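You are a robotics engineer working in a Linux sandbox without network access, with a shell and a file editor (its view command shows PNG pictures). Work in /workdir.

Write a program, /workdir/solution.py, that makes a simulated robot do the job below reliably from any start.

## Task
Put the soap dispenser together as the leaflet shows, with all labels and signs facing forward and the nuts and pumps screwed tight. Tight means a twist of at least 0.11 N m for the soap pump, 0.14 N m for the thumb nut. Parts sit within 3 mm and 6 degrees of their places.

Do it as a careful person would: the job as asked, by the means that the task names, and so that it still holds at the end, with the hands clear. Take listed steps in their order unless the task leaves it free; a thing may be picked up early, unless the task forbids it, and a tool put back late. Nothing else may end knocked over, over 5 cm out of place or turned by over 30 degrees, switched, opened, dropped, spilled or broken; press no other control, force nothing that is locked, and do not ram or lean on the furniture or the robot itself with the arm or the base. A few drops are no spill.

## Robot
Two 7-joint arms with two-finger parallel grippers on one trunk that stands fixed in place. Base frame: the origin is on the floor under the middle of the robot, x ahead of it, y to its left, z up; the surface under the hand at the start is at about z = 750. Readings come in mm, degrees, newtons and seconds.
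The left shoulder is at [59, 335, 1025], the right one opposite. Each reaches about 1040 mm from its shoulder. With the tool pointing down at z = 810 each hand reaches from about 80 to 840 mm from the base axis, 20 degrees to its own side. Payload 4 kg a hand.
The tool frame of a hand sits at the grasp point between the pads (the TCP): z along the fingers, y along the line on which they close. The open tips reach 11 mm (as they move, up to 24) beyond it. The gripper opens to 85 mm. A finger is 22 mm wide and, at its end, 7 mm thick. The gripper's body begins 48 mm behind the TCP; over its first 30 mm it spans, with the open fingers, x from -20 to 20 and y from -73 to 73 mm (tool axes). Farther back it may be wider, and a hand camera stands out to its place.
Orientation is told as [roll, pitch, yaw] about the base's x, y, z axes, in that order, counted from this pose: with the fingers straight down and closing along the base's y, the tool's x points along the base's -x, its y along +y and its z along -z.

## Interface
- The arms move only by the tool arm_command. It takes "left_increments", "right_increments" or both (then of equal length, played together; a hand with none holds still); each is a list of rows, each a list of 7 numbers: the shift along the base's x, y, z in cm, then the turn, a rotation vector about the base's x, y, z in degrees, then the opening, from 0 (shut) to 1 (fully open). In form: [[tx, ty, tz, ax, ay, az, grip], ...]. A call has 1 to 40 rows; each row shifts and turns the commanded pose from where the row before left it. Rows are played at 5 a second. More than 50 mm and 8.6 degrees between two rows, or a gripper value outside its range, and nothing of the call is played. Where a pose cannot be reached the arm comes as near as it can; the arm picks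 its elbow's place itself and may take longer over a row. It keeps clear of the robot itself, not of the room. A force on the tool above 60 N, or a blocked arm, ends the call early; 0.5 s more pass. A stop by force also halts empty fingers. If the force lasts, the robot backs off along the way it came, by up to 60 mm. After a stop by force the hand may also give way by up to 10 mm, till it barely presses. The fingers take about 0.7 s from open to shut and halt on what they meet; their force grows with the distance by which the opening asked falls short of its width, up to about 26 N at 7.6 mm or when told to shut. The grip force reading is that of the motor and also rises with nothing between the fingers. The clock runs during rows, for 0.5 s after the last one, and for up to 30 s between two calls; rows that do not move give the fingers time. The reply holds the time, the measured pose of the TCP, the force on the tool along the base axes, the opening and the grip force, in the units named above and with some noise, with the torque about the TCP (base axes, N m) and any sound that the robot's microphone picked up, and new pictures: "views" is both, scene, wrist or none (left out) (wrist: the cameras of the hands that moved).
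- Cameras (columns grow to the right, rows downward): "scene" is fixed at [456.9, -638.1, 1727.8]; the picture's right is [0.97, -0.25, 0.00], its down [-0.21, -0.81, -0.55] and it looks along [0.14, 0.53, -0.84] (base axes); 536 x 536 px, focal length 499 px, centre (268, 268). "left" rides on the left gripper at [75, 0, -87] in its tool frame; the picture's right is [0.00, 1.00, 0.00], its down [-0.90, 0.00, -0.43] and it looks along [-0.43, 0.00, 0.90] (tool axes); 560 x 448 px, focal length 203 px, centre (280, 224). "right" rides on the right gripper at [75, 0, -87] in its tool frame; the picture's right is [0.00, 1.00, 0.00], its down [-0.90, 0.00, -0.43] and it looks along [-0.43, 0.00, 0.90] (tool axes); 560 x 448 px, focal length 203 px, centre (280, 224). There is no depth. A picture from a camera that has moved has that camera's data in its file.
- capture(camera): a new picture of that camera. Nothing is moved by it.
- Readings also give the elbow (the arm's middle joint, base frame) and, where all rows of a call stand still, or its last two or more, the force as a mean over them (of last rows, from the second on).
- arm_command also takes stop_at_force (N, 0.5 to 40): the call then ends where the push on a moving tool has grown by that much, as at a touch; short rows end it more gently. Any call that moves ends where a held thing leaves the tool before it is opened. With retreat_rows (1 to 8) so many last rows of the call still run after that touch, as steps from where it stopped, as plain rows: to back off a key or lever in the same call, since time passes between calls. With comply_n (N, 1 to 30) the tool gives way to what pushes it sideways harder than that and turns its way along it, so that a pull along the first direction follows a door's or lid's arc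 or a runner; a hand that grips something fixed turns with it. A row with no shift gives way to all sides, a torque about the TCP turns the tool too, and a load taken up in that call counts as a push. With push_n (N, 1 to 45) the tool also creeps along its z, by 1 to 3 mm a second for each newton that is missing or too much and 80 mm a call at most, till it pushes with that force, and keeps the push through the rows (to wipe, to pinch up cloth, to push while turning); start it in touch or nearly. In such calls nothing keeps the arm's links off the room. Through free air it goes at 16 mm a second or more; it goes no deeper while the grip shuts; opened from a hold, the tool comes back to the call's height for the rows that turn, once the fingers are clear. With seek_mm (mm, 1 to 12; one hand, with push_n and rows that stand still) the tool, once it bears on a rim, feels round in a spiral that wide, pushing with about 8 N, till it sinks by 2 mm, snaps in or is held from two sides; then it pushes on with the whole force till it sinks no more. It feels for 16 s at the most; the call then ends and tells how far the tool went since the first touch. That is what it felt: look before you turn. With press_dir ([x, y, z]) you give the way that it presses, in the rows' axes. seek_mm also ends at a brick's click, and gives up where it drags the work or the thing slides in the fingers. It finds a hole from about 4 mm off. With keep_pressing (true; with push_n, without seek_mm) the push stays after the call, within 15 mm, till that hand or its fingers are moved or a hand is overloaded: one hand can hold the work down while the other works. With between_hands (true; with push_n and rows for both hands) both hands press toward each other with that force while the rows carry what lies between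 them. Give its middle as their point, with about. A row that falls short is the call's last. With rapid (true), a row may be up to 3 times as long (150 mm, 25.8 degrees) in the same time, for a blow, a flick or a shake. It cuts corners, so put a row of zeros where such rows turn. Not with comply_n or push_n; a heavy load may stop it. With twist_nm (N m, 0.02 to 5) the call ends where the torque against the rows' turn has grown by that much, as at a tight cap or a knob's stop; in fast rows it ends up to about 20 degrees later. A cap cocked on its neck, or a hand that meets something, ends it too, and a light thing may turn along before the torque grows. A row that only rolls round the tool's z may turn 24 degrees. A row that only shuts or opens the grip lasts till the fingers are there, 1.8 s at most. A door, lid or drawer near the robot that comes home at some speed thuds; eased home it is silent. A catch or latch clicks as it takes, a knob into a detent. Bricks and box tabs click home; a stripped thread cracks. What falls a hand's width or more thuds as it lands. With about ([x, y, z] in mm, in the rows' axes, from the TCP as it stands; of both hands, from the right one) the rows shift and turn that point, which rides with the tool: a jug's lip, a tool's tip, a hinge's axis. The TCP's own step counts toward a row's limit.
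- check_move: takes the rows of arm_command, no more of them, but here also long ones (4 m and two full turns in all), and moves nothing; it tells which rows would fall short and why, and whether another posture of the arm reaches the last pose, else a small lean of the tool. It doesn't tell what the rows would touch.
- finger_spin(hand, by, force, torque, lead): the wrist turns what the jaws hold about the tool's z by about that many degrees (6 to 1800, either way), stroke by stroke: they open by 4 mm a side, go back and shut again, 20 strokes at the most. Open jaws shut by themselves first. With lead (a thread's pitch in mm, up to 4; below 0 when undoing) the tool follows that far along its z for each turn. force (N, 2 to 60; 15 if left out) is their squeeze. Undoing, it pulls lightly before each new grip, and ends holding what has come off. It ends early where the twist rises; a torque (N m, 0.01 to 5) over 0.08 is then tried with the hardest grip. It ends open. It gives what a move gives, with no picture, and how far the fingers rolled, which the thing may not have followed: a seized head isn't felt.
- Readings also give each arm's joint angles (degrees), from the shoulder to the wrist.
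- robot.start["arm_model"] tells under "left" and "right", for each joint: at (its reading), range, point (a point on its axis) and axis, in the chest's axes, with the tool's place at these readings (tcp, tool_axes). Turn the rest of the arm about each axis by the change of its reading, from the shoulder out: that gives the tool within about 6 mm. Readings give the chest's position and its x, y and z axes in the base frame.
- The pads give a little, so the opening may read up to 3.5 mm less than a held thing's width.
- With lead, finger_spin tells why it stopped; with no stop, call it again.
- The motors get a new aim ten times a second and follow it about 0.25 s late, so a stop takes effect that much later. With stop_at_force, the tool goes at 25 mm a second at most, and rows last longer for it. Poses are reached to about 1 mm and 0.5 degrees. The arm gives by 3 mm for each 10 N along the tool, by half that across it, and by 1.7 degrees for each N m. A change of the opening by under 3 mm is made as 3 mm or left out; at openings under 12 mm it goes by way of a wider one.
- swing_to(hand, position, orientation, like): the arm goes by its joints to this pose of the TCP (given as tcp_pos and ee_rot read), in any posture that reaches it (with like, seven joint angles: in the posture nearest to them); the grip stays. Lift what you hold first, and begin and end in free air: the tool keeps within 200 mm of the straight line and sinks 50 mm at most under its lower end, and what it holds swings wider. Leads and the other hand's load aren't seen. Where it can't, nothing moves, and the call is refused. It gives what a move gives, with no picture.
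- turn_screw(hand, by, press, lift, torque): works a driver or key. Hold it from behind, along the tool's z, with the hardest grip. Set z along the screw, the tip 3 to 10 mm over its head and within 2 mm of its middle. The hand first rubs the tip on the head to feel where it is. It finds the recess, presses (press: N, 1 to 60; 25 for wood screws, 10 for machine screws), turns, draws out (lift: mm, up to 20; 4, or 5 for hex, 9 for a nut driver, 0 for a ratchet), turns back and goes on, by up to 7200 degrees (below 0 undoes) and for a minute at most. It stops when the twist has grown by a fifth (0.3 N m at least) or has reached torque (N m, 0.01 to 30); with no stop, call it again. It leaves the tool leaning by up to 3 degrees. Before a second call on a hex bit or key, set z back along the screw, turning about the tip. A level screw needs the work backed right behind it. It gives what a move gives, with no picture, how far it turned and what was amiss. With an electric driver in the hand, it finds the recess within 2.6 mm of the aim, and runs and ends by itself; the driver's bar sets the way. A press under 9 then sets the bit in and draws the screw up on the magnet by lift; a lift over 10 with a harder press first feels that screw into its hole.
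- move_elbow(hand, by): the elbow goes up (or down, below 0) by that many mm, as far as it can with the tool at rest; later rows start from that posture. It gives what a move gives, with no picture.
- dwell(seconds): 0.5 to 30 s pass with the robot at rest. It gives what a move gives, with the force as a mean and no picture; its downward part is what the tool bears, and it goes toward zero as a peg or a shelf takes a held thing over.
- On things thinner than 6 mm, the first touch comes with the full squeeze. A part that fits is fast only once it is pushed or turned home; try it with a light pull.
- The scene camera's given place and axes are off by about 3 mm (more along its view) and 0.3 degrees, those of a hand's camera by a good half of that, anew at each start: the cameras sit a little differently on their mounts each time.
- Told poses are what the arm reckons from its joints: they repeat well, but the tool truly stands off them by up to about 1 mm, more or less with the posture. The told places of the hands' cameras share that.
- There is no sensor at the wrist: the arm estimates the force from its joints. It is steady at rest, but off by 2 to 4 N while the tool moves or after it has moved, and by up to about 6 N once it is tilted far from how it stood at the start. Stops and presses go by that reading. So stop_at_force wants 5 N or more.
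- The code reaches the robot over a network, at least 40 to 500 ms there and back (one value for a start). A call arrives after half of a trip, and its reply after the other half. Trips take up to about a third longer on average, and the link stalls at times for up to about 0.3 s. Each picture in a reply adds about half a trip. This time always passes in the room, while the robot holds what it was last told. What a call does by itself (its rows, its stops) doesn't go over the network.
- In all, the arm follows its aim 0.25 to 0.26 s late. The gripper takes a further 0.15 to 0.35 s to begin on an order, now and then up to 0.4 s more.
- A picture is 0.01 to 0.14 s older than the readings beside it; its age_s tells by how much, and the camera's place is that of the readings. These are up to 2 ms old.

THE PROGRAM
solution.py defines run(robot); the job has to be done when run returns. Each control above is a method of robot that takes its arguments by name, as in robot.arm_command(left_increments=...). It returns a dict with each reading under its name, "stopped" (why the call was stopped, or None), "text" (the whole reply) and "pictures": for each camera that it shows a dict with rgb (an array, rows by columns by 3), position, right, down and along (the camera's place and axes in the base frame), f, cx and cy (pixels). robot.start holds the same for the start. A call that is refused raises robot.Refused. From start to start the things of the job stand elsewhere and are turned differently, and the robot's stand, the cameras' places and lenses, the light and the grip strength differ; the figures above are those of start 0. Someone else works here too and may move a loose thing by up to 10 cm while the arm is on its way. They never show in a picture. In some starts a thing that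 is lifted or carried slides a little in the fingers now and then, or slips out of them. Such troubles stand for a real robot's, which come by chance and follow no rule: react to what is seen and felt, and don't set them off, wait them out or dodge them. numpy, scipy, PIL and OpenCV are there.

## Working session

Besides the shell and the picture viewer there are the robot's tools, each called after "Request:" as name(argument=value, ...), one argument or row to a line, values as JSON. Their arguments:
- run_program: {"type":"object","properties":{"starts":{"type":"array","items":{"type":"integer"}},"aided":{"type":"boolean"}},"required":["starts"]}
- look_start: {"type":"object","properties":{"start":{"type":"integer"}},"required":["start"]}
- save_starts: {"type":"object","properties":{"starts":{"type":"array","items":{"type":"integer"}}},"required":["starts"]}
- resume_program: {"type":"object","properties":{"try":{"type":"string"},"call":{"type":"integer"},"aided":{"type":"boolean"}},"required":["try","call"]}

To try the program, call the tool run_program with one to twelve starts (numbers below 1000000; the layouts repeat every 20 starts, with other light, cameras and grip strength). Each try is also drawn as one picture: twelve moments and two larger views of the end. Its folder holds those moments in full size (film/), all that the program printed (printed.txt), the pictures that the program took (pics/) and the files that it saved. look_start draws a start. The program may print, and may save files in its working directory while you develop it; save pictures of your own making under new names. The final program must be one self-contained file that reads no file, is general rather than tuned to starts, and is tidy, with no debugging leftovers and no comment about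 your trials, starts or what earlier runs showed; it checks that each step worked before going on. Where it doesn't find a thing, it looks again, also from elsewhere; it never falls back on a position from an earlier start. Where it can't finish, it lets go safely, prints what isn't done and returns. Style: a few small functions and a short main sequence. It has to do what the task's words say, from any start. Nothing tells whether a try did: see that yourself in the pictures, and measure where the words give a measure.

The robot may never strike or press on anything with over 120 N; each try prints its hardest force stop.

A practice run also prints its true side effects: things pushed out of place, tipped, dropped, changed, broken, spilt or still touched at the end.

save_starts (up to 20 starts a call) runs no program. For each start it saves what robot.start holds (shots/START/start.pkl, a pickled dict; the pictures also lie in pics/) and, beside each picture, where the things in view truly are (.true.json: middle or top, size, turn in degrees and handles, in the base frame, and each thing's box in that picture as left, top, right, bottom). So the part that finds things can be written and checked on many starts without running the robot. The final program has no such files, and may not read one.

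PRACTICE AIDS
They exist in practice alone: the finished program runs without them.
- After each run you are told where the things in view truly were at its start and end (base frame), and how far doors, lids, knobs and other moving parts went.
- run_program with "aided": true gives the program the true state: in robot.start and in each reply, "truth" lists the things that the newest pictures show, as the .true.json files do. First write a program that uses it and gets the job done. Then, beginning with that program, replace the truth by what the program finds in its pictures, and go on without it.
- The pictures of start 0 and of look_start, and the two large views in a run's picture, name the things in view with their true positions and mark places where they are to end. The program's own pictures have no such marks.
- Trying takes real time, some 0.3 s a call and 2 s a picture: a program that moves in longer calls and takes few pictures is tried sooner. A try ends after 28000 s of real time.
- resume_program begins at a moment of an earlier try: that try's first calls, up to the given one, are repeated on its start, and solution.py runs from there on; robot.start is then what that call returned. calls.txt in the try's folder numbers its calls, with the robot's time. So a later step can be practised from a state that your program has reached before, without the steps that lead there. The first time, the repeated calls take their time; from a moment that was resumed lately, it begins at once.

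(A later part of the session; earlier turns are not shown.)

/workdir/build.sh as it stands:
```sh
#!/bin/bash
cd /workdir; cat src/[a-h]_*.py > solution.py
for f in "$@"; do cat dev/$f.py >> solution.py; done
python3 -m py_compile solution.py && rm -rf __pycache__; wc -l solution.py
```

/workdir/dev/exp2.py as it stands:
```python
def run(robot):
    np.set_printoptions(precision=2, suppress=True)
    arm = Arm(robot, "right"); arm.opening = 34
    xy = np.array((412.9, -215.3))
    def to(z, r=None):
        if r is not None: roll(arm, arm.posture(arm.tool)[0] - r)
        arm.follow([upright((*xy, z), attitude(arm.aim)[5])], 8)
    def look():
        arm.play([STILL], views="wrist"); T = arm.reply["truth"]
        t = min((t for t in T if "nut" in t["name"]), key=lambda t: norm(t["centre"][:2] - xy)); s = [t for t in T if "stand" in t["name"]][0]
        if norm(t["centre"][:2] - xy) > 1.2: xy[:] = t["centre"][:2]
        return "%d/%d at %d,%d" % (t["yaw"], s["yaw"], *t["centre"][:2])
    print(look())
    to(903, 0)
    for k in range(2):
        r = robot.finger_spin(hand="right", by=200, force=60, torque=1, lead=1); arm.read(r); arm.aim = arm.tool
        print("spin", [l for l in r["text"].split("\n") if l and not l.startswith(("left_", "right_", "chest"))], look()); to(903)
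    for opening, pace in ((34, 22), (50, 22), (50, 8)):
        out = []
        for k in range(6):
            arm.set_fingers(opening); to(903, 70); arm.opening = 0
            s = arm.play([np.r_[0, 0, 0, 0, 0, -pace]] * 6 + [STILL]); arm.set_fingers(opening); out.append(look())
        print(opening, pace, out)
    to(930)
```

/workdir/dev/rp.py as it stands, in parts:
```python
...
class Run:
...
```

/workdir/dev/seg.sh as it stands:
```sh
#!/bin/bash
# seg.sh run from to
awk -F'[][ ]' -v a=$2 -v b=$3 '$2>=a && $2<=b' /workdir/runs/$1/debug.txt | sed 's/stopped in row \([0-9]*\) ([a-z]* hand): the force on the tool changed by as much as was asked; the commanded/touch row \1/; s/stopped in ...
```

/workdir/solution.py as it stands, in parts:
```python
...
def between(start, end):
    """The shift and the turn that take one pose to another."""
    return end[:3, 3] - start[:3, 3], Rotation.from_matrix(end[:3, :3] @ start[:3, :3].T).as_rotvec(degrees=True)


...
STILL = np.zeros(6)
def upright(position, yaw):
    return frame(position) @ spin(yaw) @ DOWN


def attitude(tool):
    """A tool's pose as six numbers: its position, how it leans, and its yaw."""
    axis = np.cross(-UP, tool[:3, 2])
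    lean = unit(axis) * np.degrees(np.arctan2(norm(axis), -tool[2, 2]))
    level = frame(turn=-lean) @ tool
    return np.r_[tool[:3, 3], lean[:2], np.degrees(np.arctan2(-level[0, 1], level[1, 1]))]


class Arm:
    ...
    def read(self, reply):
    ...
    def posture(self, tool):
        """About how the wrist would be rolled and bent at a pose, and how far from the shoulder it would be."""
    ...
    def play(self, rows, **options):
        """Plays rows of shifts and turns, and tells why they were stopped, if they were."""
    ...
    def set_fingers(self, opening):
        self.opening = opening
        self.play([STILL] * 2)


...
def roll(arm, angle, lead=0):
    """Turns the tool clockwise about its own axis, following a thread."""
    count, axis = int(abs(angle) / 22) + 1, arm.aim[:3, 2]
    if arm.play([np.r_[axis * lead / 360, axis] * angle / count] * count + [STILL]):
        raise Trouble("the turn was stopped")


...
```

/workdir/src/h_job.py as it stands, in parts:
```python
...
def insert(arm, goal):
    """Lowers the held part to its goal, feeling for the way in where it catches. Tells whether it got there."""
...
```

Request:
resume_program(
  try="021_start9",
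  call=318,
  aided=true,
)

```text
start 9: the program crashed; ended at 962 s after 118 calls; force stops 0; side effects: none; picture: runs/030_start9/film.png
truly, at the start (base frame, mm): dispenser stand middle [488.0, -113.0, 817.0], turned 61.0 degrees; shampoo refill middle [541.0, 178.0, 825.0], turned 117.0 degrees; shampoo sign middle [480.0, 170.0, 772.0], turned -90.0 degrees; conditioner refill middle [717.0, 132.0, 817.0], turned 87.0 degrees; conditioner sign middle [480.0, 98.0, 772.0], turned -90.0 degrees; body wash refill middle [615.0, 170.0, 825.0], turned -87.0 degrees; body wash sign middle [480.0, 242.0, 772.0], turned -90.0 degrees; lock plate middle [660.0, -141.0, 774.0], turned -90.0 degrees; soap pump middle [622.0, -355.0, 842.0], turned -95.0 degrees; soap pump middle [617.0, -425.0, 842.0], turned -95.0 degrees; soap pump middle [611.0, -495.0, 842.0], turned -95.0 degrees; thumb nut middle [447.0, -340.0, 757.0], turned 10.0 degrees; thumb nut middle [450.0, -414.0, 757.0], turned -53.0 degrees; refill board middle [555.0, 170.0, 758.0], turned -90.0 degrees; pump board middle [585.0, -423.0, 809.0], turned -95.0 degrees; plate rest middle [660.0, -141.0, 760.0], turned -90.0 degrees
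truly, at the end (base frame, mm): dispenser stand middle [487.0, -113.0, 817.0], turned 61.0 degrees; shampoo refill middle [439.0, -167.0, 829.0], turned 60.0 degrees; shampoo sign middle [480.0, 170.0, 772.0], turned -90.0 degrees; conditioner refill middle [473.0, -106.0, 829.0], turned 60.0 degrees; conditioner sign middle [480.0, 98.0, 772.0], turned -90.0 degrees; body wash refill middle [507.0, -45.0, 829.0], turned 60.0 degrees; body wash sign middle [480.0, 242.0, 772.0], turned -90.0 degrees; lock plate middle [474.0, -106.0, 872.0], turned -119.0 degrees; soap pump middle [622.0, -355.0, 842.0], turned -95.0 degrees; soap pump middle [617.0, -425.0, 842.0], turned -95.0 degrees; soap pump middle [611.0, -495.0, 842.0], turned -95.0 degrees; thumb nut middle [413.0, -215.0, 883.0], turned 11.0 degrees; thumb nut middle [450.0, -414.0, 757.0], turned -53.0 degrees; plate rest middle [660.0, -141.0, 760.0], turned -90.0 degrees; pump board middle [585.0, -423.0, 809.0], turned -95.0 degrees; dispenser leaflet middle [846.0, -217.0, 883.0], turned -87.0 degrees
12/61 at 413,-215
spin ['time: 818.4', 'fingers rolled: 200.0', 'strokes: 2'] 11/61 at 413,-215
spin ['time: 840.5', 'fingers rolled: 200.0', 'strokes: 2'] 11/61 at 413,-215
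34 22 ['11/61 at 413,-215', '11/61 at 413,-215', '11/61 at 413,-215', '11/61 at 413,-215', '11/61 at 413,-215', '11/61 at 413,-215']
50 22 ['11/61 at 413,-215', '11/61 at 413,-215', '11/61 at 413,-215', '11/61 at 413,-215', '11/61 at 413,-215', '11/61 at 413,-215']
50 8 ['11/61 at 413,-215', '11/61 at 413,-215', '11/61 at 413,-215', '11/61 at 413,-215', '11/61 at 413,-215', '11/61 at 413,-215']
Traceback (most recent call last):
  File "solution.py", line 1131, in run
    to(930)
    ~~^^^^^
  File "solution.py", line 1114, in to
    arm.follow([upright((*xy, z), attitude(arm.aim)[5])], 8)
    ~~~~~~~~~~^^^^^^^^^^^^^^^^^^^^^^^^^^^^^^^^^^^^^^^^^^^^^^
  File "solution.py", line 707, in follow
    raise Trouble("the arm fell short")
<run_path>.Trouble: the arm fell short
```

```bash
cd /workdir && grep -B4 "fell short" runs/021_start9/debug.txt runs/021_start8/debug.txt runs/021_start2/debug.txt | cut -d/ -f3- | cut -c1-260 | head -30; tail -3 runs/030_start9/calls.txt; ls runs/030_start9
```

```text
debug.txt-[53 159s]    > arm_command l stopped in row 12 (left hand): the force on the tool changed by as much as was asked; the commanded  [436.9, -164.7, 916.4] F [1.7, -2.7, 1.5] [0.49, 0.2, 0.13] gap 23.1
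debug.txt-[54 177s]    > arm_command l stopped in row 2 (left hand): it sank and bears again, or is held from two sides; the commanded pose the left tool went since the first touch: [4.7, -2.0, -22.7] [441.9, -166.8, 893.3] F [-1.7, -4.1, 0.9] [0.69, -0.25, 0.
debug.txt-[55 179s]  inserted True [ 5.3 -3.2  0. ] [-1.3  0.2 -0.5]
debug.txt-[55 179s]  let go l 441.7,-167.6,893.6 lean -1,0 yaw 106 roll -15/-18 -72.3,12.1,12.1 y-0.5 t1.3
debug.txt:[57 182s] TROUBLE the arm fell short @ follow<let_go<put<advance<persist<run
--
debug.txt-[658 1668s]  look l 569.1,78.9,973.5 lean -0,-0 yaw 135 roll -22/-13
debug.txt-[658 1668s]   find right thumb nut 1 v True q 0.46/0.46 n7 571.5,80.3,884.1 y-0.3 t0.0 ERR [1.5 1.3 0.1] y42 T2 0.1s
debug.txt-[661 1672s]  look l 571.6,80.8,935.5 lean -0,0 yaw 135 roll -23/-13
debug.txt-[661 1672s]   find right thumb nut 2 v True q 0.44/0.44 n7 571.6,80.2,883.9 y-0.9 t0.0 ERR [ 1.6  1.2 -0.1] y41 T2 0.2s
debug.txt:[664 1677s] TROUBLE the arm fell short @ follow<pick<advance<persist<run<run
--
debug.txt-[92 309s]    > arm_command l  the left tool went since the first touch: [0.3, -5.2, -2.0] [446.0, -39.6, 913.3] F [2.4, -1.0, 6.8] [0.29, -0.12, 0.01] gap 23.9
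debug.txt-[93 311s]    > arm_command l stopped in row 5 (left hand): the force on the tool changed by as much as was asked; the commanded p [444.7, -39.7, 913.6] F [2.4, -1.6, -0.5] [0.5, 0.19, 0.0] gap 23.9
debug.txt-[94 328s]    > arm_command l  the left tool went since the first touch: [-4.7, -3.1, -0.7] [439.0, -42.5, 913.2] F [3.4, -1.7, 6.4] [0.23, 0.07, 0.09] gap 23.9
debug.txt-[94 328s]  inserted False [-0.9 -7.3 19.7] [-0.6 -0.4  0.9]
debug.txt:[95 330s] TROUBLE the arm fell short @ follow<rise<look_from<home_in<put<advance<persist
--
debug.txt-[109 322s]  picked body wash refill l 649.7,274.7,810.3 lean 0,15 yaw 178 roll 1/7 gap 48.0
debug.txt-[112 328s]  look l 509.8,329.8,1034.6 lean -75,-1 yaw 90 roll -125/-136 held ERR [-0.2  0.  -0.5] y0 T0
debug.txt-[112 328s]   find refill board 1 v True q 0.00/0.62 n3 356.8,-379.8,750.0 y-0.1 t0.0 ERR [ -98.2 -699.8   -0. ] y90 T0 1.2s
debug.txt-[114 344s]    > arm_command l  left hand out of reach, approached as far as the arm can: row 3 (row 3: the arm would meet the robot's body; short by 12.0 mm and 7.0 degrees) [391.1, -144.4, 1033.9] F [-2.5, 0.1, -0.7] [-0.12, -0.36, 0.03] gap 48.0
debug.txt:[114 344s] TROUBLE the arm fell short @ follow<travel<look_from<home_in<put<advance<persist
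434 959.6 s arm_command
435 960.3 s arm_command
436 961.7 s arm_command
calls.txt
film
film.png
pics
printed.txt
solution.py
```

```bash
cd /workdir && cat > tmp/q.py <<'EOF'
import sys; sys.path.insert(0,'/workdir/dev')
from rp import *
for run,a,b in (('021_start9',52,58),('021_start8',91,96)):
  R=Run(run)
  for n,name,side,r in R.calls:
    if a<=n<=b: print(n,name,side,r['time'],r[side+'_tcp_pos'],r[side+'_ee_rot'],r[side+'_ft_force'],r[side+'_finger_gap'],r.get('stopped'))
EOF
python3 tmp/q.py; dev/seg.sh 021_start9 50 58 330;  dev/seg.sh 021_start8 88 96 330
```

```text
52 arm_command left 155.9 [439.3, -167.6, 928.7] [0.1, 0.0, 105.9] [-1.3, -2.9, 2.1] 23.1 None
53 arm_command left 159.1 [436.9, -164.7, 916.4] [0.1, 0.0, 105.9] [1.7, -2.7, 1.5] 23.1 stopped in row 12 (left hand): the force on the tool changed by as much as was asked; the commanded pose now lies on the row's line, as far along as the tool got
54 arm_command left 177.4 [441.9, -166.8, 893.3] [0.8, 0.9, 105.7] [-1.7, -4.1, 0.9] 23.1 stopped in row 2 (left hand): it sank and bears again, or is held from two sides; the commanded pose is now the measured one
55 arm_command left 178.9 [441.7, -167.6, 893.6] [0.6, 1.1, 105.6] [-1.2, -3.1, 8.1] 23.1 None
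56 arm_command left 180.7 [441.6, -167.5, 893.6] [0.6, 1.1, 105.6] [0.4, -4.2, 0.2] 40.3 None
57 arm_command left 182.2 [442.0, -166.9, 911.5] [0.6, 1.1, 105.6] [0.3, -1.7, 1.4] 40.3 None
58 arm_command left 183.4 [442.2, -166.7, 971.6] [0.6, 1.1, 105.6] [1.0, -5.7, 0.1] 40.3 None
91 arm_command left 291.7 [445.1, -34.5, 915.3] [-0.1, -0.3, 69.3] [-0.2, -0.8, 0.0] 23.9 stopped in row 4 (left hand): the force on the tool changed by as much as was asked; the commanded pose now lies on the row's line, as far along as the tool got
92 arm_command left 309.1 [446.0, -39.6, 913.3] [-0.7, -0.1, 71.1] [2.4, -1.0, 6.8] 23.9 None
93 arm_command left 310.9 [444.7, -39.7, 913.6] [-0.3, -0.1, 71.2] [2.4, -1.6, -0.5] 23.9 stopped in row 5 (left hand): the force on the tool changed by as much as was asked; the commanded pose now lies on the row's line, as far along as the tool got
94 arm_command left 328.3 [439.0, -42.5, 913.2] [-0.3, 0.3, 70.6] [3.4, -1.7, 6.4] 23.9 None
95 arm_command left 330.1 [437.2, -41.4, 1077.7] [0.5, -0.1, 70.6] [0.8, -1.6, -0.9] 23.9 None
96 arm_command left 331.4 [436.9, -41.1, 1082.8] [0.4, -0.1, 70.6] [0.6, -1.6, -1.7] 23.9 None
[52 156s]  look l 439.3,-167.6,928.7 lean -0,0 yaw 106 roll -15/-17 held ERR [-0.8  0.3 -0.1] y1 T0
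[52 156s]   find stand 2 v True q 0.64/0.64 n1 486.7,-113.3,748.1 y61.1 t0.1 ERR [-1.2 -0.2 -1.4] y0 T0 0.1s
[52 156s] OFFSET [-2.6  2.4  0. ]
[52 156s]  insert goal 436.4,-164.4,893.6 aim err [ 0.3 -0.3  0.7] [-0.1 -0.  -0.1]
[53 159s]    > l touch row 12  [436.9, -164.7, 916.4] F [1.7, -2.7, 1.5] [0.49, 0.2, 0.13] gap 23.1
[54 177s]    > l stopped in row 2 (left hand): it sank and bears again, or is held from two sides; the commanded pose the left tool went since the first touch: [4.7, -2.0, -22.7] [441.9, -166.8, 893.3] F [-1.7, -4.1, 0.9] [0.69, -0.25, 0.17] gap 23.1
[55 179s]  inserted True [ 5.3 -3.2  0. ] [-1.3  0.2 -0.5]
[55 179s]  let go l 441.7,-167.6,893.6 lean -1,0 yaw 106 roll -15/-18 -72.3,12.1,12.1 y-0.5 t1.3
[57 182s] TROUBLE the arm fell short @ follow<let_go<put<advance<persist<run
[88 269s]  look l 439.6,-32.2,928.6 lean 0,-0 yaw 70 roll -57/-60 held ERR [ 0.4  0.3 -0.7] y1 T0
[88 269s]   find stand 2 v True q 0.62/0.62 n1 454.9,-28.6,748.7 y99.6 t0.1 ERR [ 1.9  0.3 -0.8] y-0 T0 0.1s
[88 269s] OFFSET [ 0.3 -3.5  0. ]
[88 269s]  insert goal 439.9,-35.2,893.5 aim err [-0.2 -0.2  0.8] [ 0.1 -0.2  0.1]
[89 273s]    > l touch row 11  [440.3, -35.8, 916.9] F [0.8, -1.9, 0.9] [0.41, 0.25, 0.11] gap 23.9
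[90 290s]    > l  the left tool went since the first touch: [4.8, 1.8, -1.3] [445.4, -33.8, 915.3] F [-1.3, 1.4, 6.9] [0.27, 0.09, 0.17] gap 23.9
[91 292s]    > l touch row 4 p [445.1, -34.5, 915.3] F [-0.2, -0.8, 0.0] [0.14, 0.16, 0.11] gap 23.9
[92 309s]    > l  the left tool went since the first touch: [0.3, -5.2, -2.0] [446.0, -39.6, 913.3] F [2.4, -1.0, 6.8] [0.29, -0.12, 0.01] gap 23.9
[93 311s]    > l touch row 5 p [444.7, -39.7, 913.6] F [2.4, -1.6, -0.5] [0.5, 0.19, 0.0] gap 23.9
[94 328s]    > l  the left tool went since the first touch: [-4.7, -3.1, -0.7] [439.0, -42.5, 913.2] F [3.4, -1.7, 6.4] [0.23, 0.07, 0.09] gap 23.9
[94 328s]  inserted False [-0.9 -7.3 19.7] [-0.6 -0.4  0.9]
[95 330s] TROUBLE the arm fell short @ follow<rise<look_from<home_in<put<advance<persist
```

```bash
cd /workdir && python3 - <<'EOF'
s=open('dev/exp2.py').read()
i=s.index("    to(903, 0)\n")
s=s[:i]+'''    def go(p):
        for _ in range(2):
            arm.play([np.r_[between(arm.aim, upright(p, attitude(arm.aim)[5]))] / 4] * 4 + [STILL])
    for gap, push, off in CASES:
        go((*xy, 922)); roll(arm, arm.posture(arm.tool)[0] - 100); arm.set_fingers(gap); out = []
        for k in range(2):
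            go((*(xy + (0, off)), 916)); arm.play([STILL] * 5, push_n=push)
            s = arm.play([np.r_[0, 0, 0, 0, 0, -10]] * 9 + [STILL], push_n=push); r = arm.reply
            arm.play([np.r_[0, 0, 5, 0, 0, 0]] * 4); arm.aim = arm.tool
            print(gap, push, off, r["right_finger_gap"], r["right_tcp_pos"], r["right_ft_force"], s and s[8:60], look())
'''
open('dev/exp2.py','w').write(s)
EOF
./build.sh exp2; echo "CASES = [(0, 10, 0), (0, 25, 0), (0, 40, 0), (0, 25, 5), (8, 25, 0), (12, 20, 0), (14, 20, 0), (14, 20, 3)]" >> solution.py
```

```text
1130 solution.py
```

Request:
resume_program(
  try="021_start9",
  call=318,
  aided=true,
)

```text
start 9: the program ran to its end; ended at 1020 s after 129 calls; force stops 0; side effects: none; picture: runs/031_start9/film.png
truly, at the start (base frame, mm): dispenser stand middle [488.0, -113.0, 817.0], turned 61.0 degrees; shampoo refill middle [541.0, 178.0, 825.0], turned 117.0 degrees; shampoo sign middle [480.0, 170.0, 772.0], turned -90.0 degrees; conditioner refill middle [717.0, 132.0, 817.0], turned 87.0 degrees; conditioner sign middle [480.0, 98.0, 772.0], turned -90.0 degrees; body wash refill middle [615.0, 170.0, 825.0], turned -87.0 degrees; body wash sign middle [480.0, 242.0, 772.0], turned -90.0 degrees; lock plate middle [660.0, -141.0, 774.0], turned -90.0 degrees; soap pump middle [622.0, -355.0, 842.0], turned -95.0 degrees; soap pump middle [617.0, -425.0, 842.0], turned -95.0 degrees; soap pump middle [611.0, -495.0, 842.0], turned -95.0 degrees; thumb nut middle [447.0, -340.0, 757.0], turned 10.0 degrees; thumb nut middle [450.0, -414.0, 757.0], turned -53.0 degrees; refill board middle [555.0, 170.0, 758.0], turned -90.0 degrees; pump board middle [585.0, -423.0, 809.0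], turned -95.0 degrees; plate rest middle [660.0, -141.0, 760.0], turned -90.0 degrees
truly, at the end (base frame, mm): dispenser stand middle [487.0, -113.0, 817.0], turned 61.0 degrees; shampoo refill middle [439.0, -167.0, 829.0], turned 60.0 degrees; shampoo sign middle [480.0, 170.0, 772.0], turned -90.0 degrees; conditioner refill middle [474.0, -106.0, 829.0], turned 60.0 degrees; conditioner sign middle [480.0, 98.0, 772.0], turned -90.0 degrees; body wash refill middle [507.0, -44.0, 829.0], turned 60.0 degrees; body wash sign middle [480.0, 242.0, 772.0], turned -90.0 degrees; lock plate middle [474.0, -105.0, 872.0], turned -119.0 degrees; soap pump middle [622.0, -355.0, 842.0], turned -95.0 degrees; soap pump middle [617.0, -425.0, 842.0], turned -95.0 degrees; soap pump middle [611.0, -495.0, 842.0], turned -95.0 degrees; thumb nut middle [413.0, -215.0, 883.0], turned -18.0 degrees; thumb nut middle [450.0, -414.0, 757.0], turned -53.0 degrees; plate rest middle [660.0, -141.0, 760.0], turned -90.0 degrees; pump board middle [585.0, -423.0, 809.0], turned -95.0 degrees; dispenser leaflet middle [846.0, -217.0, 883.0], turned -87.0 degrees
12/61 at 413,-215
0 10 0 0.0 [413.5, -214.8, 913.7] [-0.2, -1.4, 10.0] None 10/61 at 413,-215
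0 10 0 0.0 [413.8, -216.0, 913.9] [-0.9, -4.0, 10.7] None 9/61 at 413,-215
0 25 0 0.0 [412.6, -215.7, 913.7] [-4.9, -2.8, 24.5] None 4/61 at 413,-215
0 25 0 0.0 [413.6, -217.0, 913.6] [-2.7, -5.7, 26.0] None 2/61 at 413,-215
0 40 0 0.0 [412.2, -215.1, 913.8] [-7.9, -4.5, 40.6] None -1/61 at 413,-215
0 40 0 0.0 [413.1, -217.5, 913.5] [-6.7, -8.7, 39.9] None -3/61 at 413,-215
0 25 5 0.0 [414.5, -211.2, 913.7] [0.1, -6.6, 26.2] None -4/61 at 413,-215
0 25 5 0.0 [414.0, -211.7, 913.6] [-2.9, -6.1, 26.3] None -5/61 at 413,-215
8 25 0 7.9 [414.0, -213.8, 914.0] [-2.5, -1.8, 23.1] None -13/61 at 413,-215
8 25 0 8.9 [416.2, -219.1, 913.9] [1.5, -7.9, 24.6] None -17/61 at 413,-215
12 20 0 12.5 [414.3, -214.2, 913.7] [-0.4, 0.6, 17.6] None -17/61 at 413,-215
12 20 0 12.9 [416.1, -217.5, 913.7] [3.3, -7.1, 20.6] None -17/61 at 413,-215
14 20 0 13.9 [411.8, -213.4, 914.3] [0.3, -0.9, 0.9] in row 7 (right hand): the held thing left the tool; -17/61 at 413,-215
14 20 0 13.5 [414.7, -213.4, 914.1] [0.5, 0.9, -0.1] in row 6 (right hand): the held thing left the tool; -17/61 at 413,-215
14 20 3 16.5 [415.8, -212.0, 913.1] [2.4, -2.0, 20.2] None -18/61 at 413,-215
14 20 3 14.5 [416.8, -216.0, 913.7] [4.2, -7.7, 19.9] None -18/61 at 413,-215
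```

```bash
cd /workdir && wc -l src/* && cat src/a_* src/b_* src/c_*
```

```text
  158 src/a_geometry.py
   74 src/b_shapes.py
  139 src/c_sight.py
   79 src/d_find.py
  157 src/e_things.py
  161 src/f_arm.py
  194 src/g_bench.py
  144 src/h_job.py
 1106 total
"""Assembles the soap dispenser. Lengths are in mm, angles in degrees, poses are 4 x 4 matrices."""
from collections import namedtuple
from functools import cached_property, lru_cache, partial
from itertools import product

import cv2
import numpy as np
from numpy.linalg import inv, norm
from scipy.ndimage import gaussian_filter
from scipy.spatial.transform import Rotation

TABLE = 750
UP = np.array([0.0, 0.0, 1.0])


class Trouble(Exception):
    """A step did not work out."""


# ---------------------------------------------------------------- geometry

def frame(shift=(0, 0, 0), turn=(0, 0, 0)):
    pose = np.eye(4)
    pose[:3, :3] = Rotation.from_rotvec(turn, degrees=True).as_matrix()
    pose[:3, 3] = shift
    return pose


def apply(pose, points):
    return np.asarray(points, float) @ pose[:3, :3].T + pose[:3, 3]


def moved(pose, shift=(0, 0, 0), turn=(0, 0, 0)):
    """The pose shifted, and turned about its own origin, in the base's axes."""
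    return frame(pose[:3, 3] + shift, turn) @ frame(-pose[:3, 3]) @ pose


def between(start, end):
    """The shift and the turn that take one pose to another."""
    return end[:3, 3] - start[:3, 3], Rotation.from_matrix(end[:3, :3] @ start[:3, :3].T).as_rotvec(degrees=True)


def spin(angle):
    return frame(turn=(0, 0, angle))


def lifted(pose, height):
    return frame(height * UP) @ pose


def apart(one, other, point=(0, 0, 0)):
    """How far a point lies apart in two poses, and by what angle they differ."""
    return norm(apply(one, point) - apply(other, point)), norm(between(one, other)[1])


def unit(vectors):
    return vectors / np.maximum(norm(vectors, axis=-1, keepdims=True), 1e-9)


def wrap(angle):
    return (angle + 180) % 360 - 180


def steps(low, high, step):
    return np.linspace(low, high, int(abs(high - low) / step + 0.99) + 1)


def grid(*axes):
    return np.stack(np.meshgrid(*axes, indexing="ij"), -1).reshape(-1, len(axes))


def best(options):
    return max(options, key=lambda option: option[0], default=(0, None))


def shuffled(values):
    return np.random.default_rng(0).permutation(values)


class Shape:
    """Solids, which block sight and fingers, and the edges that show in a picture."""

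    def __init__(self):
        self.boxes, self.rods = np.zeros((0, 6)), np.zeros((0, 5))
        self.edges, self.cloud = np.zeros((0, 10)), np.zeros((0, 3))

    def edge(self, points, along, fillet, outward):
        """A rounded edge is listed once for each side on which it can be the outline."""
        for radius in {fillet, -fillet}:
            columns = np.broadcast_arrays(points, along, outward)
            self.edges = np.r_[self.edges, np.column_stack([*columns, np.full(len(points), radius)])]

    def line(self, start, end, fillet=0, outward=(0, 0, 0)):
        span = np.subtract(end, start)
        count = int(norm(span) / 3) + 1
        self.edge(start + np.outer(np.arange(count) + 0.5, span / count), unit(span), fillet, outward)

    def ring(self, x, y, z, radius, fillet=0):
        angles = steps(0, 2 * np.pi, min(0.5, 2.5 / radius))[1:]
        out = np.c_[np.cos(angles), np.sin(angles), 0 * angles]
        self.edge((x, y, z - fillet) + out * (radius - fillet), np.cross(UP, out), fillet, unit(out + UP) * (fillet > 0))

    def socket(self, x, y, low, high, half_x, half_y, chamfer):
        """Four walls round an opening with a lead-in."""
        for z, out in ((low, 0), (high - 1.5 * chamfer, 0), (high, chamfer), (high, 3.5), (low, 3.5)):
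            for k, u, v in ((k, half_x + out, half_y + out) for k in (-1, 1)):
                self.line((x - u + 1, y + k * v, z), (x + u - 1, y + k * v, z))
                self.line((x + k * u, y - v + 1, z), (x + k * u, y + v - 1, z))
        for k in (-1, 1):
            self.box(x + k * (half_x + 2.3), y, low - 2, high, 1.2, half_y + 3.5, drawn=False)
            self.box(x, y + k * (half_y + 2.3), low - 2, high, half_x + 3.5, 1.2, drawn=False)

    def box(self, x, y, low, high, half_x, half_y, fillet=0, drawn=True):
        middle, half = np.array([x, y, (low + high) / 2]), np.array([half_x, half_y, (high - low) / 2])
        self.boxes = np.r_[self.boxes, [[*middle, *(half - 0.3 * fillet)]]]
        points = grid(*(steps(-h, h, 5) for h in half))
        self.cloud = np.r_[self.cloud, middle + points[(abs(points) > half - 0.01).any(1)]]
        for axis, u, v in product(range(3 * drawn), (-1, 1), (-1, 1)):
            out, span = np.roll([0, u, v], axis), np.eye(3)[axis] * (half - fillet - 0.5)
            corner = middle + out * (half - fillet)
            self.line(corner - span, corner + span, fillet, unit(out) * (fillet > 0))

    def rod(self, x, y, low, high, radius, fillet=0, rims=True):
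        self.rods = np.r_[self.rods, [[x, y, (low + high) / 2, radius - 0.3 * fillet, (high - low) / 2 - 0.3 * fillet]]]
        r, angle, z = grid(steps(radius, radius / 3, 5), steps(0, 6.2, min(1, 3 / radius)), steps(low, high, 4)).T
        self.cloud = np.r_[self.cloud, np.c_[x + r * np.cos(angle), y + r * np.sin(angle), z]]
        self.line((x, y, low + 0.5), (x, y, high - 0.5 - fillet), radius)
        if rims:
            self.ring(x, y, low, radius)
            self.ring(x, y, high, radius, fillet)

    def distance(self, points):
        """How far each point lies outside the solids; below zero inside them."""
        boxes = (abs(points[:, None] - self.boxes[:, :3]) - self.boxes[:, 3:]).max(2)
        sides = norm(points[:, None, :2] - self.rods[:, :2], axis=2) - self.rods[:, 3]
        return np.c_[boxes, np.maximum(sides, abs(points[:, 2:] - self.rods[:, 2]) - self.rods[:, 4])].min(1)

    def outline(self, eye):
        """Points on the edges that face an eye, and the edges' directions there."""
        points, along, outward, radius = np.split(self.edges, [3, 6, 9], 1)
        normal = unit(np.cross(along, points - eye)) * np.sign(radius)
        points = points + normal * abs(radius)
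        shown = (normal * outward).sum(1) >= 0.69 * norm(outward, axis=1)
        shown[shown] = ~self.hides(eye, points[shown], -0.3)
        return points[shown], along[shown]

    def hides(self, eye, points, margin):
        """Which points lie behind a solid, grown by the margin, as seen from an eye."""
        rays = (points - eye + 1e-6)[:, None]
        middle, half = (self.boxes[:, :3] - eye) / rays, (self.boxes[:, 3:] + margin) / abs(rays)
        enter, leave = (middle - half).max(2), (middle + half).min(2)
        hidden = ((enter < leave) & (enter < 1) & (leave > 0)).any(1)
        axis, flat = self.rods[:, :2] - eye[:2], (rays[..., :2] ** 2).sum(2)
        middle = rays[:, 0, :2] @ axis.T / flat
        half = np.sqrt(np.maximum(middle ** 2 - ((axis ** 2).sum(1) - (self.rods[:, 3] + margin) ** 2) / flat, 0))
        level, thick = (self.rods[:, 2] - eye[2]) / rays[..., 2], (self.rods[:, 4] + margin) / abs(rays[..., 2])
        enter, leave = np.maximum(middle - half, level - thick), np.minimum(middle + half, level + thick)
        return hidden | ((enter < leave) & (enter < 1) & (leave > 0)).any(1)


# ---------------------------------------------------------------- the things (origin below, front along -y)

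STAND, BOTTLE, PLATE, NUT, PUMP, SIGN, BOARD, RACK, REST, LEAFLET = (Shape() for _ in range(10))


def draw_things():
    STAND.box(0, 0, 0, 11.6, 144.1, 49.3, drawn=False)
    BOTTLE.box(0, 0, 0, 105, 24, 24, 4)
    BOTTLE.rod(0, 0, 105, 135, 12)
    BOTTLE.ring(0, 0, 135, 9.8)
    PLATE.box(0, 0, 0, 8, 140, 22)
    NUT.rod(0, 0, 0, 13.4, 11.1, 2)
    PUMP.rod(0, 0, 0, 18, 16.2, 1.3)
    PUMP.rod(0, 0, 18, 28, 4.5, rims=False)
    PUMP.rod(0, 0, 28, 45.8, 12, 0.5)
    PUMP.box(0, -21.5, 38, 43.3, 3.8, 9.5)
    PUMP.rod(0, 0, -98, 0, 2.5)
    SIGN.box(0, 0, 0, 27.8, 25.8, 2)
    BOARD.box(0, 0, 0, 8, 114.3, 99.3, 1)
    RACK.box(0, 0, 0, 8, 109.3, 99.3, 1)
    RACK.box(0, 40, 110, 118, 105, 20)
    REST.box(0, 0, 0, 8, 129.3, 32, 1)
    for k in (-1, 0, 1):
        STAND.socket(70 * k, 16, 12, 34, 24.6, 24.6, 2)
        STAND.socket(70 * k, -35, 12, 20, 26.6, 2.6, 1.5)
        BOARD.socket(72 * k, -75, 8, 16, 26.6, 2.6, 1.5)
        PLATE.ring(70 * k, 0, 8, 13.5)
    for k in (-1, 1):
        STAND.line((-142, 49.3 * k, 11.6), (142, 49.3 * k, 11.6))
        STAND.line((144.1 * k, -47, 11.6), (144.1 * k, 47, 11.6))
        STAND.rod(125 * k, 16, 12, 118, 6)
        STAND.rod(125 * k, 16, 118, 135, 3)
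        PLATE.ring(125 * k, 0, 8, 3.8)
        RACK.box(102.3 * k, 40, 8, 110, 2.7, 20)
        REST.box(100 * k, 0, 8, 20, 5, 30, drawn=False)
    for x in (-210, -101, 0, 101, 210):
        LEAFLET.line((x, -96.2, 5), (x, -27, 125))
    for z in (5, 125):
        LEAFLET.line((-210, 0.577 * z - 99, z), (210, 0.577 * z - 99, z))
    for z in range(0, 260, 20):
        LEAFLET.box(0, 0.577 * z - 81, z, z + 20, 209, 5, drawn=False)


draw_things()


def finger_tip(gap):
    """How far the finger tips reach beyond the tool's origin."""
    return np.sqrt(57.5 ** 2 - (gap / 2 - 5.7) ** 2) - 33


@lru_cache(maxsize=None)
def hand_shape(gap, whole=False):
    """The gripper with the edges of its pads; the whole one also has its camera and the wrist."""
    hand, tip = Shape(), finger_tip(gap)
    hand.box(0, 0, -112, -48, 22, 45, drawn=False)
    for k in (-1, 1):
        y = k * gap / 2
        hand.box(0, y + 3.7 * k, tip - 37.2, tip - 0.5, 10.5, 3.3, drawn=False)
        hand.box(0, y + 10.5 * k, tip - 46, tip - 7, 9, 4, drawn=False)
        hand.box(0, y + 17 * k, tip - 68, tip - 40, 15, 15, drawn=False)
        hand.box(0, y / 2 + 33 * k, tip - 96, tip - 48, 21, gap / 8 + 22, drawn=False)
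        hand.line((-7, y, tip + 0.1), (7, y, tip + 0.1))
        hand.line((11, y + 2 * k, tip - 37.5), (11, y + 5.5 * k, tip - 37.5))
        for x, out in ((-11, 0), (11, 1.45), (11, 6.5)):
            hand.line((x, y + out * k, tip - 32), (x, y + out * k, tip - 4))
    if whole:
        hand.rod(0, 0, -150, -97, 39)
        hand.rod(0, 0, -350, -150, 48)
        hand.box(24, 0, -120, -79, 80, 20, drawn=False)
        hand.box(55, 0, -165, -120, 30, 46, drawn=False)
    return hand


# ---------------------------------------------------------------- seeing

MOUNT = frame((75, 0, -87)) @ spin(90) @ frame(turn=(-25.45, 0, 0))
CORNER, CELLS = np.array([160, -620]), (200, 310)


class View:
    """One picture of a hand camera."""

    def __init__(self, arm, picture):
        self.arm, self.tool, self.fingers, self.load = arm, arm.tool, hand_shape(round(arm.gap, 1)), []
        self.focal, self.centre = picture["f"], np.array([picture["cx"], picture["cy"]]) - 0.5
        self.rgb = picture["rgb"].astype(np.float32) / 255
        self.light = cv2.GaussianBlur(self.rgb ** 2.2, (0, 0), 0.5)

    @property
    def camera(self):
        return self.tool @ self.arm.mount

    @cached_property
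    def clear(self):
        """The pixels that do not show the gripper."""
        rows, columns = self.rgb.shape[:2]
        rays = (grid(np.arange(2, rows, 4), np.arange(2, columns, 4))[:, ::-1] - self.centre) / self.focal
        hidden = self.fingers.hides(MOUNT[:3, 3], apply(MOUNT, 300 * np.c_[rays, np.ones(len(rays))]), 4)
        return cv2.resize(np.float32(~hidden).reshape(len(range(2, rows, 4)), -1), (columns, rows))

    @cached_property
    def hsv(self):
        """Hue, saturation and brightness, with the table taken as white."""
        return cv2.cvtColor(cv2.GaussianBlur(self.rgb, (0, 0), 0.6) / self.arm.white, cv2.COLOR_RGB2HSV)

    @lru_cache(maxsize=12)
    def tint(self, colour):
        """How well each pixel suits a colour, from 0 to 1."""
        low, high = np.float32(colour)
        return np.clip((np.minimum(self.hsv - low, high - self.hsv) / np.float32((4, 0.1, 0.1))).min(2) + 0.5, 0, 1)

    def from_above(self, image, z):
        """A map of the table, right for whatever lies at the given height."""
        lens = np.array([[self.focal, 0, self.centre[0]], [0, self.focal, self.centre[1]], [0, 0, 1]])
        plane = np.array([[0, 2, CORNER[0] - 1], [2, 0, CORNER[1] - 1], [0, 0, z], [0, 0, 1]])
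        return cv2.warpPerspective(image, lens @ inv(self.camera)[:3] @ plane, (2 * CELLS[1], 2 * CELLS[0]),
                                   flags=cv2.WARP_INVERSE_MAP | cv2.INTER_LINEAR)

    def pixels(self, points):
        local = apply(inv(self.camera), points)
        return self.centre + self.focal * local[..., :2] / np.maximum(local[..., 2:], 1)

    def sees(self, points, others, fingers=True):
        """Which points lie in the picture, clear of the fingers and of the other (shape, pose) pairs."""
        seen, eye = (abs(self.pixels(points) - self.centre) < self.centre - 4).all(1), self.camera[:3, 3]
        points = points + 2.5 * unit(eye - points)
        for shape, pose in [(self.fingers, self.tool)] * fingers + self.load + others:
            back = inv(pose)
            seen[seen] = ~shape.hides(apply(back, eye), apply(back, points[seen]), 0.8)
        return seen

    def probe(self, image, points, others):
        """The values of an image at those points that can be seen."""
        column, row = np.round(self.pixels(points[self.sees(points, others)])).astype(int).T
        return image[row, column]

    def contour(self, shape, pose, others, fingers=True):
        """The visible edge points of a shape and the edges' directions, in the base frame."""
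        points, along = shape.outline(apply(inv(pose), self.camera[:3, 3]))
        points, along = apply(pose, points), along @ pose[:3, :3].T
        seen = self.sees(points, others, fingers)
        return points[seen], along[seen]

    def match(self, points, along, reach):
        """For each edge point: how far off the picture's edge is (px), its weight, and px per mm of shift."""
        pixels = self.pixels(points)
        tangent = unit(self.pixels(points + 0.1 * along) - pixels)
        normal = tangent[:, ::-1] * (1, -1)
        offsets = np.arange(-reach - 1, reach + 1.1, 0.5)
        probes = pixels[:, None] + offsets[:, None] * normal[:, None]
        profile = sum(sample(self.light, probes + side * tangent[:, None], cv2.INTER_CUBIC) for side in (-1, 0, 1)) / 3
        slope = norm(profile[:, 2:] - profile[:, :-2], axis=2) / np.maximum(profile.mean((1, 2)), 0.004)[:, None] ** 0.77
        peaks = (slope[:, 1:-1] >= slope[:, 2:]) & (slope[:, 1:-1] >= slope[:, :-2])
        merit = peaks * np.minimum(slope[:, 1:-1], 0.45) * np.exp(-1.4 * (offsets[2:-2] / reach) ** 2)
        best = merit.argmax(1)
        before, top, after = (slope[np.arange(len(best)), best + k] for k in range(3))
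        miss = offsets[best + 2] + np.clip(0.25 * (before - after) / np.minimum(before - 2 * top + after, -1e-6), -0.5, 0.5)
        gain = np.stack([((self.pixels(points + 0.1 * axis) - pixels) * normal).sum(1) for axis in np.eye(3)], 1) * 10
        return miss, np.clip(top / 0.18 - 0.3, 0, 1) * (merit.max(1) > 0), gain


def sample(image, pixels, mode=cv2.INTER_LINEAR):
    return cv2.remap(image, pixels.astype(np.float32), None, mode)


def leverage(points, gain, pivot):
    """How the edge offsets change with a shift (mm) along and a turn (degrees) about the axes of a pivot."""
    return np.c_[gain @ pivot[:3, :3], np.radians(np.cross(points - pivot[:3, 3], gain) @ pivot[:3, :3])]


def solve(rows, miss, weight, reach, drift, sway):
    """One robust least-squares step, held back towards the first guess by its sway."""
    step = np.zeros(len(sway))
    for _ in range(5):
        weighted = rows.T * weight / (1 + (4 * (miss - rows @ step) / reach) ** 2)
        step = np.linalg.solve(weighted @ rows + np.diag(1 / np.square(sway)), weighted @ miss - drift / np.square(sway))
    return step


def fit(shape, pose, views, others, pivot, sway):
    """Pulls a shape onto the pictures' edges. Returns the share of its edges that are met, and its pose."""
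    drift = np.zeros(6)
    for reaches in (5, 4), (3, 2), (1.5, 1.5):
        contours, change = [(view, *view.contour(shape, pose, others)) for view in views], frame()
        for reach in reaches:
            found = [(apply(change, points), *view.match(apply(change, points), along, reach))
                     for view, points, along in contours if len(points) > 3]
            if not found:
                return 0, pose
            points, miss, weight, gain = map(np.concatenate, zip(*found))
            step = solve(leverage(points, gain, pivot), miss, weight, reach, drift, sway)
            motion = pivot @ frame(step[:3], step[3:]) @ inv(pivot)
            pose, change, drift = motion @ pose, motion @ change, drift + step
    return (weight * np.exp(-miss ** 2)).sum() / (len(miss) + 5), pose


def calibrate(arm, stand, views, others):
    """Finds how a camera sits on its hand, from its own finger pads and from the stand."""
    drift, sway = np.zeros(12), [2, 2, 2, 0.25, 0.25, 0.25, 9, 9, 2, 0.05, 0.05, 9]
    for reach in (6, 5, 4, 3, 2, 2, 1.5, 1.5, 1.5):
        found = []
        for view, is_stand in product(views, (False, True)):
            body = (stand.shape, stand.pose, others) if is_stand else (view.fingers, view.tool, [])
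            points, along = view.contour(*body, fingers=is_stand)
            miss, weight, gain = view.match(points, along, reach)
            found.append((np.c_[-leverage(points, gain, view.camera),
                                leverage(points, gain, stand.pose) * is_stand], miss, weight))
        step = solve(*map(np.concatenate, zip(*found)), reach, drift, sway)
        arm.mount = arm.mount @ frame(step[:3], step[3:6])
        stand.pose, drift = stand.pose @ frame(step[6:9], step[9:]), drift + step
```

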